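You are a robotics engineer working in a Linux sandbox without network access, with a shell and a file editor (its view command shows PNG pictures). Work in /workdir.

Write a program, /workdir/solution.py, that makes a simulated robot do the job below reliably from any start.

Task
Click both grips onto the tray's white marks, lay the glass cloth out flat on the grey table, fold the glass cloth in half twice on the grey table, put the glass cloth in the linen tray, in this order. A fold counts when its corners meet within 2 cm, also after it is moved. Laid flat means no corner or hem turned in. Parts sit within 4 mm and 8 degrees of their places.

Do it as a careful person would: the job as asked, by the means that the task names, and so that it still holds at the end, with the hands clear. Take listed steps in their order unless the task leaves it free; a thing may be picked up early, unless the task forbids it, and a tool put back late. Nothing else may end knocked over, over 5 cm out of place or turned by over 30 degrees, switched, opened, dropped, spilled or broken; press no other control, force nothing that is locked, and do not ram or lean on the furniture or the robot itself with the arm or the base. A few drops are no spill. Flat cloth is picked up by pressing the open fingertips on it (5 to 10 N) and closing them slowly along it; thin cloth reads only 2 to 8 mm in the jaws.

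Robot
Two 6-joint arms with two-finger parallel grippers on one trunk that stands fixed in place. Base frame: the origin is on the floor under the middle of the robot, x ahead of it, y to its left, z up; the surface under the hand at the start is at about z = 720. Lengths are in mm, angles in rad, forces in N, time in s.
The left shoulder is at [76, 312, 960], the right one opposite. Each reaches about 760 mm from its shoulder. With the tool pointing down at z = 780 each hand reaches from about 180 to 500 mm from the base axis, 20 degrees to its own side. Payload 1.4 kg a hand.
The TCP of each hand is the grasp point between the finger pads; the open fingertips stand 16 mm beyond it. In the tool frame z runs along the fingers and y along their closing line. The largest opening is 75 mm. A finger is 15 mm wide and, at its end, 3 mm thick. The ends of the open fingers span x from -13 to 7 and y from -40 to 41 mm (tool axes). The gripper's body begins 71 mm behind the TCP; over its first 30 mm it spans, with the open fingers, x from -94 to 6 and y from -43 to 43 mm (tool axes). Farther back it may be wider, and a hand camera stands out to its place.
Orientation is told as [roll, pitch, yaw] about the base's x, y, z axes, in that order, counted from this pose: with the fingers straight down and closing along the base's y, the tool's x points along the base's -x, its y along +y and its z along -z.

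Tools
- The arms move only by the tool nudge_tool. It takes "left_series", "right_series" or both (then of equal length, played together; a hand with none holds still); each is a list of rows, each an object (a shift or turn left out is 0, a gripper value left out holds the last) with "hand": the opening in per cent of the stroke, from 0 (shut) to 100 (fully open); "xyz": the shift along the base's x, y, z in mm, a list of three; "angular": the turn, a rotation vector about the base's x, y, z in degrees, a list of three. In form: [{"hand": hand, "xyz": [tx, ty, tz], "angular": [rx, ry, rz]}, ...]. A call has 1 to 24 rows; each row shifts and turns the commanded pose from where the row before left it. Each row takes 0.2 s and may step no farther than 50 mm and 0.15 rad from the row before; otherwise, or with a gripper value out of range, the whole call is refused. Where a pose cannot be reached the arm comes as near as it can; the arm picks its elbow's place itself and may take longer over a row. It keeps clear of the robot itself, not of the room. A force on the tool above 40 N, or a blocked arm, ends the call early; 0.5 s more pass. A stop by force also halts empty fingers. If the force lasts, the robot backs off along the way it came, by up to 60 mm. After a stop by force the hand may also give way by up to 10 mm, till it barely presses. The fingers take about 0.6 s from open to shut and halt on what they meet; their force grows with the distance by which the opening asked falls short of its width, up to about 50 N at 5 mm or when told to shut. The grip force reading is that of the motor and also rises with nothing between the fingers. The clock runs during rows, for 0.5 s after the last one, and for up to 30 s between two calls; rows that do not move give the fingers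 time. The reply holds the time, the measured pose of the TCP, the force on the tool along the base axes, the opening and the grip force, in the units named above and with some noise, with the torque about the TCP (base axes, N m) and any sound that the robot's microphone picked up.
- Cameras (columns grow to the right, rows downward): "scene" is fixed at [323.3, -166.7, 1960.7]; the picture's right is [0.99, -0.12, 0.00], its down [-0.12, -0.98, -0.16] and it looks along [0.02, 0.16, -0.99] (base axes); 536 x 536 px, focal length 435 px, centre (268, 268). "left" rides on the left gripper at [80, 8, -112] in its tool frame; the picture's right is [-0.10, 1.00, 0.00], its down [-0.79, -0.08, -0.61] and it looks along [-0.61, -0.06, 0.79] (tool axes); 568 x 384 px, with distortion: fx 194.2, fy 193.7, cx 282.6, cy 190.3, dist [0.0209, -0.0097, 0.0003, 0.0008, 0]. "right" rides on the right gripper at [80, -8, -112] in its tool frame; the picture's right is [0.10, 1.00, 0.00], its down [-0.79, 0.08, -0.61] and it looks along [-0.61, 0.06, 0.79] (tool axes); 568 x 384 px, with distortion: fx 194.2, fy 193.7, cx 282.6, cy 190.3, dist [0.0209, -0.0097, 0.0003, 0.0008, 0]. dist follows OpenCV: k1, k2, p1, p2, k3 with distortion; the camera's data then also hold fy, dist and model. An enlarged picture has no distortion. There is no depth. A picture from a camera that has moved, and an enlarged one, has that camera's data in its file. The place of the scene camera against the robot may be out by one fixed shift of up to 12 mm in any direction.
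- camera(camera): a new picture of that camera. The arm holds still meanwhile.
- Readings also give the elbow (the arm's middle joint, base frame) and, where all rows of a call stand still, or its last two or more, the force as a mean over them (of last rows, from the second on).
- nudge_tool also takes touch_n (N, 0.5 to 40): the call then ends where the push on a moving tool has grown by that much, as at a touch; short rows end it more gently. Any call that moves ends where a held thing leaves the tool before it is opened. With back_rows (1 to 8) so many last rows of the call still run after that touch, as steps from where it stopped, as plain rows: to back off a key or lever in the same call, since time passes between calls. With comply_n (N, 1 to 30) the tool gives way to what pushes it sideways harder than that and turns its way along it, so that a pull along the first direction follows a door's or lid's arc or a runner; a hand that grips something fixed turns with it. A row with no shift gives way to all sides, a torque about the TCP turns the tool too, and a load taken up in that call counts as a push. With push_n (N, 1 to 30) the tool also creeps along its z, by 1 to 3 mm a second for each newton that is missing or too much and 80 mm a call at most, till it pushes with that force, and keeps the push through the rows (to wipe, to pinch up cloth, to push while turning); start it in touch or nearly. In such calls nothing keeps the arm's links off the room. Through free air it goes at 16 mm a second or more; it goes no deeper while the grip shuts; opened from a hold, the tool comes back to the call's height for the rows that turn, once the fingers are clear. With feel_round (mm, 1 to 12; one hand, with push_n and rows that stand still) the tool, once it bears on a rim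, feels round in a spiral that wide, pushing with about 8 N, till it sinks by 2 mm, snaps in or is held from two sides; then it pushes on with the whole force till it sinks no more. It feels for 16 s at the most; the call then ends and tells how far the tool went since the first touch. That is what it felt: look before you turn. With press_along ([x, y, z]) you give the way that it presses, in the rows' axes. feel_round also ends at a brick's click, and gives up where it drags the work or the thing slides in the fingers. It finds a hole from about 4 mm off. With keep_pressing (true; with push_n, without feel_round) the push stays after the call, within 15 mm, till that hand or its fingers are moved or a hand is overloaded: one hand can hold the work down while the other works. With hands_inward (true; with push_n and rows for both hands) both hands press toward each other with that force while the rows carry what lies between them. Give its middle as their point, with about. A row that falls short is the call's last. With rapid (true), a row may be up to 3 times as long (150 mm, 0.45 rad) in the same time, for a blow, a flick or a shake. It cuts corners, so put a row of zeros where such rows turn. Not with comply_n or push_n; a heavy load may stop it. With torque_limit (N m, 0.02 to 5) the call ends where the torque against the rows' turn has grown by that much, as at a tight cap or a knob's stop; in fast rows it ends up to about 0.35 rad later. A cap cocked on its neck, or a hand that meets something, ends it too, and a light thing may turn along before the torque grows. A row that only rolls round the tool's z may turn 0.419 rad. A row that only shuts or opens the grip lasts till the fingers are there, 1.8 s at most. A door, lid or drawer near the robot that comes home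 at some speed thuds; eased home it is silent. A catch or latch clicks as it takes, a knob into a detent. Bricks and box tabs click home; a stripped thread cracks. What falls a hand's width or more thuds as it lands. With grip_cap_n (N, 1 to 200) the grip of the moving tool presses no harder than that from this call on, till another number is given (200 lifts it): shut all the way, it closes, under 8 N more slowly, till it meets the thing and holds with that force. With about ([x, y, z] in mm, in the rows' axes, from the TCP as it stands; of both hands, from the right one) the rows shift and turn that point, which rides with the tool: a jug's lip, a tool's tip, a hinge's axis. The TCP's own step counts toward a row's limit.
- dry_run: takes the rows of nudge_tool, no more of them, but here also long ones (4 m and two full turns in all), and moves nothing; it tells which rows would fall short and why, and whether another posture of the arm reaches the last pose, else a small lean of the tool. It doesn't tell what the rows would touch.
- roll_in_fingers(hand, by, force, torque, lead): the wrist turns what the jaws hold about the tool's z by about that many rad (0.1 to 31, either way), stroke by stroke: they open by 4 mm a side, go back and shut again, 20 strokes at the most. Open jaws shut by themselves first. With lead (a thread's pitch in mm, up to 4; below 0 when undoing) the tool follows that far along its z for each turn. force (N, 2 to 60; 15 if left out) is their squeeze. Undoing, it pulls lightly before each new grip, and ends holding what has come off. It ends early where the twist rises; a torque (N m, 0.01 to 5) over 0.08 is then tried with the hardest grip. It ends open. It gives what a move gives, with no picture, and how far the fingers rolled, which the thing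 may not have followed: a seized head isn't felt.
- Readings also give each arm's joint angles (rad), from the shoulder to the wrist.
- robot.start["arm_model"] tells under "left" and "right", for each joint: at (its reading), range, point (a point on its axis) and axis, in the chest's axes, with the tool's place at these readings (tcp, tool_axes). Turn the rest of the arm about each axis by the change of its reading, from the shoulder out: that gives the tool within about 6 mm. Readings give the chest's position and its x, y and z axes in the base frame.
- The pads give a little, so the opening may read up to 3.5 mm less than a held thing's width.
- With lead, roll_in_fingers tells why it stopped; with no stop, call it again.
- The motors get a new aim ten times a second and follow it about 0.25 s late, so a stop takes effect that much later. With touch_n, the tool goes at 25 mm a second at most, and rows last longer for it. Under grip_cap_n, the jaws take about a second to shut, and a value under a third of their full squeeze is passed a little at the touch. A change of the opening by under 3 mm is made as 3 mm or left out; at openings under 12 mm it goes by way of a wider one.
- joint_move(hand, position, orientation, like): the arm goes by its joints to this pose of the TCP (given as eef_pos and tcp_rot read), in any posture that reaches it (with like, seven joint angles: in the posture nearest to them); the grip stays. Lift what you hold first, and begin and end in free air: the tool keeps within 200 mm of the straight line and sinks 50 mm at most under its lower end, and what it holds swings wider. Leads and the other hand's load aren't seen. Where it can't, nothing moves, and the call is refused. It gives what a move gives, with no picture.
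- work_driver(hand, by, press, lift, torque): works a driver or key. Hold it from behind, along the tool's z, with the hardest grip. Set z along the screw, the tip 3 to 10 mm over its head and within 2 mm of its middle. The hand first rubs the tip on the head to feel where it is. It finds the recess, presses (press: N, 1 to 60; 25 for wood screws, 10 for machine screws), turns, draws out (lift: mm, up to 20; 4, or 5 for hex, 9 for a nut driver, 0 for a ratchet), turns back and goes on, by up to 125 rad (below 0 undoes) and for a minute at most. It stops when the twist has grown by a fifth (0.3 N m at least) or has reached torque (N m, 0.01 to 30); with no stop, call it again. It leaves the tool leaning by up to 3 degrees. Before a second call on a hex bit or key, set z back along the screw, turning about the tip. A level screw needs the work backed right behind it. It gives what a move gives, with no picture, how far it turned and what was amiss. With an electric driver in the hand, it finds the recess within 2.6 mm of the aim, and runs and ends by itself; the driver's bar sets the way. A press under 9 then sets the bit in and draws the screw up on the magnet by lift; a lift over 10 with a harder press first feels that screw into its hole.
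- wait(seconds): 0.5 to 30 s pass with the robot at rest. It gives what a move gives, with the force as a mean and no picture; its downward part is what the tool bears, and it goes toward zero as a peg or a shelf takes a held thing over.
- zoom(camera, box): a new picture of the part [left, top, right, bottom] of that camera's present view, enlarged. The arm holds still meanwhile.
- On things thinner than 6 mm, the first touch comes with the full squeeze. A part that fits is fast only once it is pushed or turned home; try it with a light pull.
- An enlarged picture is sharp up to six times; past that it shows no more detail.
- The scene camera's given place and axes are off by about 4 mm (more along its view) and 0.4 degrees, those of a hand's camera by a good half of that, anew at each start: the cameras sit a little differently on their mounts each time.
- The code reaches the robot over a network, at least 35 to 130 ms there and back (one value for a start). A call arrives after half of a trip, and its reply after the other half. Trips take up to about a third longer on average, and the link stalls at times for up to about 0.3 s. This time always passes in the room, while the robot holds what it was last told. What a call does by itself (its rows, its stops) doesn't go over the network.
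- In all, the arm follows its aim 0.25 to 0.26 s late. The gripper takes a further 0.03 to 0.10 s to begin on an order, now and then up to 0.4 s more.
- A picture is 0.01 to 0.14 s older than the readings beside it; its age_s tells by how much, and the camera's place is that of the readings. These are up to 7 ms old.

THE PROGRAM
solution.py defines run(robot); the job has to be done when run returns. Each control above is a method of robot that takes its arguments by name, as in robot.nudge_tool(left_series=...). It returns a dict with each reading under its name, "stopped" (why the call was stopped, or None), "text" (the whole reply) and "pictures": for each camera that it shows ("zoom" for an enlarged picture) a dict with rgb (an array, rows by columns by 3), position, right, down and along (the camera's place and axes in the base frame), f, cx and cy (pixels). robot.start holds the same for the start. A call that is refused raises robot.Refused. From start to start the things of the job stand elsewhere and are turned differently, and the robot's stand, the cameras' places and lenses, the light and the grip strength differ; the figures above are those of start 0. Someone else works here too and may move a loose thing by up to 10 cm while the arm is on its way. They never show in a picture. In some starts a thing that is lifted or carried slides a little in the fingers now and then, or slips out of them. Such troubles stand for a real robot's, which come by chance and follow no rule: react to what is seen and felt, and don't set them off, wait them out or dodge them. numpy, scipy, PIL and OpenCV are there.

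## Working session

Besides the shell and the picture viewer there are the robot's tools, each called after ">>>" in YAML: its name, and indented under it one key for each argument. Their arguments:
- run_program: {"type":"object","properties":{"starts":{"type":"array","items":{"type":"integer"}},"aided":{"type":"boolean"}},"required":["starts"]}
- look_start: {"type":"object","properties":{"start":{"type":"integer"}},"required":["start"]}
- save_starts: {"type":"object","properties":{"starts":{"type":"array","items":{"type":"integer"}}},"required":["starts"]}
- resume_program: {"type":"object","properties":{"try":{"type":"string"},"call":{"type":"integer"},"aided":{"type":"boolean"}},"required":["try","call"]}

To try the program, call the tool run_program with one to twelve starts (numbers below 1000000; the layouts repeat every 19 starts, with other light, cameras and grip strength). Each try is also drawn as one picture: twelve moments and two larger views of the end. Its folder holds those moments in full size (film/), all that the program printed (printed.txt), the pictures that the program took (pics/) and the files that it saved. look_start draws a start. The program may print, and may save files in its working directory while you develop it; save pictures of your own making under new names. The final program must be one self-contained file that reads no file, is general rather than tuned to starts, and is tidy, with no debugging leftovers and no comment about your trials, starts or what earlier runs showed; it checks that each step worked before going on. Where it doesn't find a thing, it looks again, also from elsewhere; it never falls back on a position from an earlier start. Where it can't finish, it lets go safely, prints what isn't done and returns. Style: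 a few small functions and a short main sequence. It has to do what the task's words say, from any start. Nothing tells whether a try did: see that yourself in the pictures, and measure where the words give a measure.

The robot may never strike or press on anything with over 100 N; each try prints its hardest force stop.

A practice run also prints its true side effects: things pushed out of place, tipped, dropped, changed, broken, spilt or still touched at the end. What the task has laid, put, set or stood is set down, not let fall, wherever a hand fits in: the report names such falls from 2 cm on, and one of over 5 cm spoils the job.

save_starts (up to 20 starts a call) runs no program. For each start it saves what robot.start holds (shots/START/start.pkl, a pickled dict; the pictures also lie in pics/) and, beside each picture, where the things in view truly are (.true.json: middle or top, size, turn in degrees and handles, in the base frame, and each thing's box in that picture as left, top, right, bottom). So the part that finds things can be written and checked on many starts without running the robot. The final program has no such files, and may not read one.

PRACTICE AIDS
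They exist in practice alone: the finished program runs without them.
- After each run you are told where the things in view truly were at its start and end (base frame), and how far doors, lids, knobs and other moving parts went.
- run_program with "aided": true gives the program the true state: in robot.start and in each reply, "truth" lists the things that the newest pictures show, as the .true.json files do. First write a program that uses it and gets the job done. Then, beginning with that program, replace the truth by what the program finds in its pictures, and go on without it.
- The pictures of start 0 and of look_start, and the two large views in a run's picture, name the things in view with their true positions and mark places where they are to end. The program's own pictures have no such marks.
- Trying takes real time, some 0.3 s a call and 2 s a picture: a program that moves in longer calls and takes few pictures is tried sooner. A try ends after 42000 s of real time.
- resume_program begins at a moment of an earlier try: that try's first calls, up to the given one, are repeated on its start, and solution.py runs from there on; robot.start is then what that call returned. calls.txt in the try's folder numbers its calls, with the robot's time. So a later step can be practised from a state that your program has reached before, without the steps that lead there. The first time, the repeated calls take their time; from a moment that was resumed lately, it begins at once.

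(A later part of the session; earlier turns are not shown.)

```bash
cd /workdir && cat src/5_cloth.py
```

```text
# ---------------------------------------------------------------- taking hold of the cloth

TOUCH = TABLE + TIP  # the TCP's height when the fingertips stand on the table
PINCH = 42.0  # the opening with which the pinch of a hem begins
INSET = (25.5, 7.5)  # from a corner to its pinch: along the long edge, and inward
NEAR_EDGE = 285.0  # where the spread cloth is to begin, clear of the trunk


def sight_tray(rig, tray):
    """Learn both arms' errors from the tray, in postures like those for the cloth."""
    for hand in HANDS:
        for across, z, degrees, lean in ((-190, 880, 40, 25), (-170, 830, 15, 30)):
            place = tray.point(-110, across, z)
            rig.travel({hand: holding(rig, hand, np.r_[max(place[0], 335), place[1:]], facing(degrees, lean))})
            rig.sight_fingers(hand)
            rig.locate(hand, tray.outline, yellowness)
        park(rig, [hand])


def leaning(rig, hand, place, degrees, leans=(20, 27, 34, 41, 47, 10, 0, -10)):
    """The tool at a place with the first lean that reaches it."""
    for lean in leans:
        pose = Pose(place, facing(degrees, lean))
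        if rig.reaches(hand, pose) and rig.reaches(hand, pose, 12 * UP) and rig.reaches(hand, raised(pose, 90)):
            return pose
    raise Trouble("a place on the cloth is out of reach")


def tilted(rot, way, degrees):
    """A tool's orientation with the wrist tipped along a level way."""
    return turn(np.radians(degrees) * np.cross(UP, way)) @ rot


def holding(rig, hand, place, rot, way=heading(180)):
    """The pose at a place, tilted along a way or leant as little as the reach needs."""
    for tilt, lean in sorted(product(range(-42, 46, 7), range(-25, 46, 5)), key=lambda change: 2 * change[0] ** 2 + change[1] ** 2):
        pose = Pose(place, tilted(rot, way, tilt) @ turn([0.0, -np.radians(lean), 0.0]))
        if rig.reaches(hand, pose):
            if tilt or lean: print("      holding", hand, place, tilt, lean)  # DEV
            return pose
    raise Trouble("a place for the cloth is out of reach")


def through(*stages):
    return {h: [stage[h] for stage in stages] for h in stages[0]}


def approach(rig, cloth, goals, opening):
    """Come over a cloth that lies level, and match the hands' pictures to it."""
    rig.jaws(list(goals), opening)
    rig.travel({h: holding(rig, h, goal.pos + 120 * UP, goal.rot) for h, goal in goals.items()})
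    for hand in goals:
        rig.locate(hand, cloth.outline, greenness)
    rig.move({h: raised(goal, 50) for h, goal in goals.items()})
    for hand in goals:
        rig.locate(hand, cloth.outline, greenness)


def bear_down(rig, goals, force):
    """Press the open fingertips down till they have found the table's height and slope; gives the poses in which they rest."""
    rig.settle({h: raised(goal, 8) for h, goal in goals.items()})
    rig.move({h: raised(goal, 1) for h, goal in goals.items()}, step=8)
    for _ in range(4):
        with suppress(Trouble):
            rig.press(goals, force)
        misses = [rig.rests_at(h, goal) for h, goal in goals.items()]
        print("      felt", [(round(m[0], 1), round(np.degrees(m[1]), 2)) for m in misses], [rig.now[h + "_contact_force"][2] for h in goals], [rig.pose(h).pos - goal.pos for h, goal in goals.items()])  # DEV
        goals = {h: Pose(at(rig.pose(h).pos, goal.pos[2]), goal.rot) for h, goal in goals.items()}
        if all(abs(slope) < 0.008 and abs(height) < 2 for height, slope in misses):
            break
    return goals


def pinch(rig, goals, force=10, gather=32):
    """Press the open fingertips on the cloth, gather a pleat, take it with the weight off and lift it a little; gives the poses of the pinch."""
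    goals = bear_down(rig, goals, 12)
    peek(rig, goals, "pressed")  # DEV
    narrow = max(max(rig.width(h) for h in goals) - gather, 13)
    for _ in range(6):
        with suppress(Trouble):  # a call may end as the cloth shifts under the fingers
            rig.press(goals, force)
            rig.jaws(list(goals), *np.arange(max(rig.width(h) for h in goals) - 7, narrow + 3, -7), narrow)
            break
    peek(rig, goals, "gathered")  # DEV
    with suppress(Trouble):
        rig.move({h: raised(goal, 1.5) for h, goal in goals.items()}, step=8)
    for _ in range(3):
        with suppress(Trouble):
            rig.jaws(list(goals), 0)
            break
    print("      shut", [rig.pose(h).pos - goal.pos for h, goal in goals.items()])  # DEV
    with suppress(Trouble):
        rig.move({h: raised(goal, 22) for h, goal in goals.items()}, step=15)
    peek(rig, goals, f"pinched {[rig.width(h) for h in goals]}")  # DEV
    return goals


def check_hold(rig, hands, layers=1):
    if min(rig.width(h) for h in hands) < 1.8 * layers - 0.9:
        raise Trouble("the fingers do not hold the cloth")


def smooth_out(rig, goals, outward):
    """Set pinched hems down, and open the fingers on them so that the outer ones iron the pleats flat."""
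    rig.settle({h: raised(goal, 8) for h, goal in goals.items()}, within=2, tries=2)
    rig.move({h: raised(goal, 1) for h, goal in goals.items()}, step=8)
    rig.press(goals, 5)
    openings = np.linspace(14, PINCH, 4)
    paths = {h: [Pose(goal.pos + opening / 2 * outward[h], goal.rot) for opening in openings] for h, goal in goals.items()}
    rig.move(paths, load=5 * UP, openings=openings)
    peek(rig, goals, "opened")  # DEV
    rig.move({h: [raised(rig.pose(h), height) for height in (0, 45)] for h in goals}, step=12)


# ---------------------------------------------------------------- spreading

def outward_of(corner):
    return side_of(corner.hand) * heading(corner.inward + 90)


def corner_pose(rig, hand, corner, inset=INSET):
    return leaning(rig, hand, at(corner.place - inset[0] * outward_of(corner) + inset[1] * heading(corner.inward), TOUCH), corner.inward)


def close_look(rig, hand, corner, within):
    """Find a corner again in the hand's picture."""
    view = rig.glance(hand)
    seen = find_corners(view, corner.place, within + 45, corner.inward + np.arange(-15, 16, 3), step=0.5 if within < 30 else 1.0, by_stripe=0)
    print("   near", hand, [(round(float(k.score), 2), (k.place - corner.place)[:2].round(1).tolist(), int(k.inward), k.hand, k.hemmed) for k in seen]); save("close", view.image)  # DEV
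    seen = [other for other in seen if other[3:] == corner[3:] and norm(other.place - corner.place) < within]
    if not seen:
        raise Trouble("the corner is no longer there")
    return seen[0]


def take_corner(rig, hand, corner):
    """Pinch up the hem next to a corner, with the outer finger just on its edge."""
    rig.jaws([hand], 62)
    rig.travel({hand: raised(corner_pose(rig, hand, corner), 90)})
    for _ in range(3):
        rig.jaws([hand], 62)
        rig.move({hand: raised(corner_pose(rig, hand, corner), 55)})
        corner = close_look(rig, hand, corner, 45)
        rig.settle({hand: raised(corner_pose(rig, hand, corner), 8)}, within=1.5)
        corner = close_look(rig, hand, corner, 15)
        rig.jaws([hand], PINCH)
        goals = pinch(rig, {hand: corner_pose(rig, hand, corner)})
        if 1.2 < rig.width(hand) < 3.3:
            return goals[hand]
        smooth_out(rig, goals, {hand: outward_of(corner)})
    raise Trouble("a corner would not be pinched")


def draw_out(rig, hand, corner, target):
    """Slide a corner to another place under the open fingertips, and turn it square to the robot."""
    rig.jaws([hand], 24)
    rig.travel({hand: raised(corner_pose(rig, hand, corner), 90)})
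    rig.move({hand: raised(corner_pose(rig, hand, corner), 55)})
    bear_down(rig, {hand: corner_pose(rig, hand, close_look(rig, hand, corner, 45), (23, 13))}, 8)
    rig.move({hand: leaning(rig, hand, at(target, TOUCH), 0)}, step=12, load=7 * UP)
    peek(rig, [hand], "slid")  # DEV
    rig.move({hand: [raised(rig.pose(hand), height) for height in (0, 45)]}, step=12)
    park(rig, [hand])


def tighten(rig, stage, span, most):
    """Draw the hands apart till the cloth holds them back; gives the span that keeps it just taut."""
    for span in np.arange(span + 12, most, 12):
        rig.move(stage(span), step=10)
        reached = (rig.pose("left").pos - rig.pose("right").pos)[1]
        if span - reached > 14:
            break
    print("   span", span, round(reached, 1))  # DEV
    return reached + 5


def hang_and_lay(rig, corners, middle):
    """Lift the cloth by two corners till it hangs free, and draw it down over the table."""
    first = take_corner(rig, "right", corners["right"])
    rig.move({"right": Pose(first.pos - 20 * outward_of(corners["right"]) + 15 * UP, first.rot)}, step=15)
    take_corner(rig, "left", corners["left"])

    def both(x, height, lean, span):
        return {h: Pose(np.array([x, middle + side_of(h) * span / 2, TOUCH + height]), facing(0, lean)) for h in HANDS}

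    def furthest(xs, height, lean):
        return next(x for x in xs if all(rig.reaches(h, pose) for h, pose in both(x, height, lean, span).items()))

    span = LONG - 2 * INSET[0] - PINCH - 20
    far, end = furthest(range(720, 400, -10), SHORT, 82) - 8, furthest(range(int(NEAR_EDGE), 400, 5), 0, 0) + INSET[1]
    rig.move(through(both(430, 170, 45, span - 15), both(540, SHORT, 68, span), both(far, SHORT, 82, span)), step=25)
    span = tighten(rig, lambda span: both(far, SHORT, 82, span), span, LONG - 20)
    peek(rig, [], f"hang {far} {end}")  # DEV
    rig.move(through(both(far, SHORT - 35, 80, span), both(end + 90, 90, 30, span), both(end + 5, 30, 3, span), both(end, 18, 0, span)), step=20)
    smooth_out(rig, both(end + 2, 0, 0, span), {h: side_of(h) * heading(90) for h in HANDS})
    park(rig)


def spread_further(rig, cloth, middle):
    """Take one step toward a flat cloth."""
    corners = corner_pair(cloth.corners(), 0)
    if not corners:
        raise Trouble("no two corners lie open")
    left = corners["left"]
    if norm(left.place - corners["right"].place) < 300:
        target = left.place + 130 * heading(left.inward + 135)
        draw_out(rig, "right", left, (max(target[0], 350), target[1]))
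    else:
        hang_and_lay(rig, corners, middle)


# ---------------------------------------------------------------- folding

def stripe_border(view, place, line, reach=20):
    """The point near a place where, going along a bearing, the green gives way to a stripe."""
    points = grid(at(place, CLOTH_LEVEL - 1), (reach, 6), line, 0.25)
    green = (view.sample(points, greenness) > 0).mean(1) > 0.5
    ends = np.nonzero(green[:-1] & ~green[1:])[0]
    if not len(ends):
        raise Trouble("a stripe is not in sight")
    return points[ends[0], 24]


def lopsidedness(rig, hand, line):
    """How much more cloth lies beyond a pinch of the middle line than before it."""
    view, place = rig.glance(hand), rig.pose(hand).pos
    far, near = (stripe_border(view, place + 55 * heading(way), way, 35) for way in (line, line + 180))
    print("      lopsided", hand, round((far - place) @ heading(line), 1), round((near - place) @ heading(line), 1))  # DEV
    return (far + near - 2 * place) @ heading(line) - STRIPE


def first_fold(rig, cloth, flat, middle):
    """Lift the long middle line till both halves hang together, and draw them down away from the robot."""
    ends = {h: flat[h].mean(0) for h in HANDS}
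    line = bearing(ends["left"] - ends["right"]) - 90
    goals = {h: leaning(rig, h, at(ends[h] - 14 * side_of(h) * heading(line + 90), TOUCH), line - 90 * side_of(h), (10, 0, 20)) for h in HANDS}
    approach(rig, cloth, goals, 48)
    rig.settle({h: raised(goal, 9) for h, goal in goals.items()})
    goals = pinch(rig, {h: Pose(at(stripe_border(rig.glance(h), goal.pos, line), TOUCH), goal.rot) for h, goal in goals.items()})
    check_hold(rig, HANDS)
    with suppress(Trouble): print("   LOPSIDED", [round(lopsidedness(rig, h, line), 1) for h in HANDS])  # DEV
    span, end = norm(goals["left"].pos - goals["right"].pos) + 4, 500

    def both(x, height):
        places = {h: np.array([x, middle + side_of(h) * span / 2, TOUCH + height]) for h in HANDS}
        return {h: holding(rig, h, places[h], facing(-90 * side_of(h), 10)) for h in HANDS}

    rig.move(through(both(460, 185), both(end - 230, 175)), step=20)
    peek(rig, [], "hang")  # DEV
    rig.move(through(both(end - 195, 135), both(end - 145, 122), both(end - 90, 75), both(end - 16, 20), both(end, 9)), step=15)
    rig.move(through(*(both(end + opening / 2, 8) for opening in (16, 32, 48))), openings=(16, 32, 48))
    rig.move(through(both(end + 24, 9), both(end + 22, 55)), step=15)
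    park(rig)


def strip_end(rig, guess, degrees):
    """The middle of the folded cloth's end that lies near a place, looking along the cloth toward it."""
    points = grid(at(guess, CLOTH_LEVEL), (50, 110), degrees)
    green = rig.look(guess, 120).sample(points, greenness) > 0
    across = green[:10].mean(0) > 0.8
    if across.sum() < 40:
        raise Trouble("the cloth's end is not in sight")
    last = len(green) - 1 - green[::-1, across].argmax(0)
    print("      end", last[::14] - 50)  # DEV
    return points[int(np.median(last)), 110]


def second_fold(rig, cloth):
    """Sweep up both layers of the strip's right end and roll it over onto the left one, till the fold lies at the middle."""
    centre, size, line = cloth.box()
    line = wrap(line - 90, 180)
    way, across, half = heading(line + 90), heading(line), size[0] / 2
    start = at(centre - half * way, TOUCH)

    def over(forward, height, tilt=0.0):
        return {"right": holding(rig, "right", start + forward * way + height * UP, tilted(facing(line, 15), -way, tilt), -way)}

    def stripe_at(forward):
        return (stripe_border(rig.glance("right"), start + forward * way, line, 35) - rig.pose("right").pos) @ across

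    approach(rig, cloth, over(19, 1, 2.4), 52)
    rig.settle(over(19, 9, 2.4))
    stripe = stripe_at(25) + rig.pose("right").pos @ across
    stripe -= pinch(rig, over(19, 1, 2.4))["right"].pos @ across
    check_hold(rig, ["right"], layers=2)
    far = strip_end(rig, centre + half * way, line + 90)
    rig.move(through(over(70, 70), over(160, 140), over(half, 175)), step=20)
    start = at(far - 2 * half * way, TOUCH)
    rig.move(over(2 * half - 150, 125), step=15)
    forward = 2 * half - 66
    for _ in range(5):
        aside = stripe_at(2 * half - 20) - stripe
        start = start + ((rig.pose("right").pos - start) @ across + aside) * across
        rig.move(over(forward, 60), step=15)
        excess = (far - strip_end(rig, far - half * way, line - 90)) @ way - half + 3
        print("   at", round(forward - 2 * half), "excess", round(excess, 1), "aside", round(aside, 1), "stripe", round(stripe, 1))  # DEV
        if excess < 2.5:
            break
        forward += np.clip(1.5 * excess, 7, 30)
    start = start + (stripe_at(2 * half - 20) - stripe) * across
    rig.move(over(forward + 6, 18), step=12)
    print("   aside", round(stripe_at(2 * half - 15) - stripe, 1))  # DEV
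    rig.jaws(["right"], 14, 30, 30)
    peek(rig, ["right"], "opened")  # DEV
    rig.move(through(over(forward + 41, 16), over(forward + 47, 35), over(forward + 47, 70)), step=10)
    park(rig, ["right"])


def uncurl(rig, cloth):
    """Pin the packet with one finger, stroke its curled corners down with the other, and bend them the other way."""
    centre, size, line = cloth.box()
    line = wrap(line - 90, 180)
    way = heading(line + 90)
    end = strip_end(rig, centre + size[0] / 2 * way, line + 90)
    pin = leaning(rig, "left", at(end - 75 * way - 55 * heading(line), TOUCH + 4), line, (15, 20, 27, 10))

    def opened(opening, lift=0.0):
        return {"left": Pose(pin.pos + opening / 2 * way + lift / 2 * UP, tilted(pin.rot, -way, np.degrees(lift / opening)))}

    def stroke(openings, force, lift=0.0):
        with suppress(Trouble):
            rig.move(through(*(opened(opening, lift * min(1, opening / 25 - 0.6)) for opening in openings)), load=force * UP, openings=openings)

    approach(rig, cloth, opened(26), 26)
    pin = Pose(bear_down(rig, opened(26), 8)["left"].pos - 13 * way, pin.rot)
    stroke(np.linspace(26, 62, 6), 6, lift=3.5)
    with suppress(Trouble):
        rig.press(opened(62), 11)
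    stroke((55, 48, 41, 34), 11)
    peek(rig, ["left"], "gathered")  # DEV
    stroke((42, 50, 58), 7)
    rig.move({"left": [raised(rig.pose("left"), height) for height in (0, 45)]}, step=12)
    peek(rig, ["left"], "up")  # DEV
    park(rig, ["left"])


# ---------------------------------------------------------------- putting it away

def stow(rig, cloth, tray):
    """Sweep up all four layers at their loose end, let them hang, and draw them down into the tray."""
    centre, size, line = cloth.box()
    line = wrap(line - 90, 180)
    way = heading(line + 90)
    end = strip_end(rig, centre + size[0] / 2 * way, line + 90)
    upright = leaning(rig, "left", at(end - 28 * way - 25 * heading(line), TOUCH + 2), line, (10, 0, 20))
    goals = {"left": Pose(upright.pos, tilted(upright.rot, way, 3.5))}
    rig.travel({"right": Pose(np.array([340.0, -335.0, 1020.0]), facing(0, 28))})
    approach(rig, cloth, goals, STROKE)
    start = pinch(rig, goals, force=13)["left"].pos
    check_hold(rig, ["left"], layers=3)

    def carried(place, degrees, tilt):
        ahead = heading(degrees + 90)
        return holding(rig, "left", place, tilted(turn(np.radians(degrees - line) * UP) @ upright.rot, ahead, tilt), ahead)

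    def over(along, height, tilt):
        return carried(tray.point(along, -20, FLOOR + TIP + height), tray.yaw + 90, tilt)

    rig.move({"left": [carried(start - 35 * way + 100 * UP, line, 5), carried(start - 100 * way + 265 * UP, line, 25),
                       carried(at((start + tray.point(60, 0, 0)) / 2, TOUCH + 285), 45, 25), over(60, 275, 25), over(125, 255, 25)]}, step=20)
    peek(rig, ["left"], "hang")  # DEV
    rig.move({"left": [over(120, 200, 20), over(82, 170, 15), over(-55, 55, -5), over(-60, 36, -15)]}, step=15)
    peek(rig, ["left"], "low")  # DEV
    rig.move({"left": [over(-60 - opening / 2, 36, -15) for opening in (20, 40, 60)]}, openings=(20, 40, 60))
    rig.move({"left": [over(-90, 37, -15), over(-90, 90, -5)]}, step=15)
    park(rig)
```

```bash
cd /workdir && cat src/6_main.py src/0_dev.py
```

```text
# ---------------------------------------------------------------- the job

def fold_and_stow(rig):
    """Look at the cloth and take the step that its shape calls for, till it lies folded in the tray."""
    sight_tray(rig, find_tray(rig))
    folds = 0
    for _ in range(9):
        try:
            tray, cloth = find_tray(rig), Cloth(rig)
            dump(rig)  # DEV
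            centre, size, line = cloth.box()
            middle = min(-60, tray.right_edge() - 300)
            print("   box", centre, np.array(size), round(line, 1), "folds", folds)  # DEV
            if folds >= 2 and np.abs(np.array(size) - (250, 152)).max() < 30:
                if tray.level_under(centre) == FLOOR:
                    return
                if folds == 2:
                    folds = 3
                    print("STEP uncurl")  # DEV
                    uncurl(rig, cloth)
                    continue
                print("STEP stow")  # DEV
                stow(rig, cloth, tray)
            elif folds and np.abs(np.array(size) - (494, 155)).max() < 30:
                folds = 2
                print("STEP fold2")  # DEV
                second_fold(rig, cloth)
            elif flat := cloth.flat_corners():
                folds = 1
                print("STEP fold1")  # DEV
                first_fold(rig, cloth, flat, middle)
            else:
                if folds: raise SystemError  # DEV
                folds = 0
                print("STEP spread")  # DEV
                spread_further(rig, cloth, middle)
        except Trouble as trouble:
            print(f"Looking again: {trouble}.")
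            if "no two corners" in str(trouble): break  # DEV
            let_go(rig, HANDS)
        except SystemError: break  # DEV
    raise Trouble("the cloth is not folded in the tray")


def run(robot):
    rig = Rig(robot)
    try:
        park(rig)
        fit_grips(rig)
        fold_and_stow(rig)
    except Trouble as trouble:
        builtins.print("FAILED", trouble)  # DEV
        let_go(rig, HANDS)

# DEV-BEGIN
import pickle, time, builtins
LOG = open("log.txt", "a", buffering=1) if __name__ != "__main__" else None
def print(*a, **k):
    builtins.print(*a, **k, file=LOG)
def notes(reply):
    extra = [l for l in reply["text"].split("\n") if not l.startswith(("t:", "left_", "right_", "chest", "left joints allow", "right joints allow", "stops so far"))]
    if extra: print("   note:", reply["t"], [e[:150] for e in extra])

COUNT = [0]
def save(name, image):
    COUNT[0] += 1
    cv2.imwrite(f"d{COUNT[0]:03d}_{name}.png", np.clip(image[:, :, ::-1], 0, 255).astype(np.uint8))

def show_fit(rig, hand, view, points, change, after, fitted, seen, before):
    e = rig.error(hand, rig.joints(hand)); sd = np.sqrt(np.diag(after))
    print(f"   locate#{COUNT[0] + 1}", hand, "chg", change[:3], np.degrees(change[3:]), "err", e[:3], np.degrees(e[3:]), "sd", sd[:3], np.degrees(sd[3:]), "fit", fitted, "/", seen, "chi", round(change @ np.linalg.solve(before, change), 1))
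    im = view.image.copy()
    for q in view.pixels(points)[::3]:
        if 0 <= q[0] < im.shape[1] - 1 and 0 <= q[1] < im.shape[0] - 1: im[int(q[1] + 0.5), int(q[0] + 0.5)] = (255, 0, 0)
    save("loc_" + hand, im)

def show(rig, tag, hands=HANDS):
    for h in hands:
        print(f"{tag} t={rig.now['t']} {h}", rig.pose(h).pos, "lag", rig.read(h).pos - rig.aim[h].pos, np.degrees(turn_between(rig.aim[h].rot, rig.read(h).rot)), "F", np.array(rig.now[h + "_contact_force"]), "w", rig.width(h))

def true_things(rig, name):
    return [x for x in (getattr(rig, "truth", None) or []) if x["name"] == name]

def true_corners(rig):
    for t in true_things(rig, "glass cloth"):
        c = np.array(t["own_corners"])
        print("   TRUE cloth", c.astype(int).tolist(), t["lies_open"], t["top_z"], "01,12,23,30,02,13:", np.array([norm(c[i] - c[j]) for i, j in ((0, 1), (1, 2), (2, 3), (3, 0), (0, 2), (1, 3))]), {k: v for k, v in t.items() if k not in ("name", "centre", "corners", "own_corners", "top_z", "lies_open")})
        return c

def dump(rig):
    print("STATE", rig.now["t"], repr(dict(state=np.r_[rig.calibration.state, rig.mount["left"], rig.mount["right"]].round(5).tolist())))

def true_grips(rig, tag=""):
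    trays = [t for t in true_things(rig, "linen tray") if "centre" in t]
    for g in true_things(rig, "tray grip"):
        if trays and (not tag or g["centre"][2] > 740):
            t = trays[0]; d = np.array(g["centre"]) - t["centre"]
            print("   TRUE grip", tag, "in tray", np.array([d @ heading(t["yaw"] + 90), d @ heading(t["yaw"] + 180)]), g["foot_top_z"], "yaw", wrap(g["yaw"] - t["yaw"], 180), "tilt", g["tilt"], "tray", t["centre"][:2], t["yaw"] + 90)
# DEV-END

# DEV-BEGIN
def restore(rig, state):
    rig.calibration.state = np.array(state[:15]); rig.calibration.spread *= 0.15
    if len(state) > 15: rig.mount = {"left": np.array(state[15:18]), "right": np.array(state[18:21])}
S17 = [-3e-05, -0.00263, 0.00853, -0.06736, -0.00308, 0.07092, -0.0169, 0.00509, -0.02083, -0.02843, 0.01307, 0.01047, -3.3957, -8.29311, -0.1647]
# DEV-END
# DEV-BEGIN
BOX = [150, 60, 420, 240]
def peek(rig, hands, tag=""):
    for h in hands:
        save("peek", rig.robot.zoom(camera=h, box=BOX)["pictures"]["zoom"]["rgb"])
    if not hands: save("peek", rig.look((450, -100), 420).image)
    for h in list(hands) + ["left"]:
        rig.glance(h); c = true_things(rig, "glass cloth")
        if c: break
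    c = np.array(c[0]["own_corners"]) if c else np.zeros((4, 3))
    print("   peek", tag, [rig.pose(h).pos.round().astype(int).tolist() for h in hands], "c0", c[0].astype(int), "0-3", (c[0] - c[3]).astype(int), "1-2", (c[1] - c[2]).astype(int), "0-1", (c[0] - c[1]).astype(int), "3-2", (c[3] - c[2]).astype(int))
# DEV-END
```

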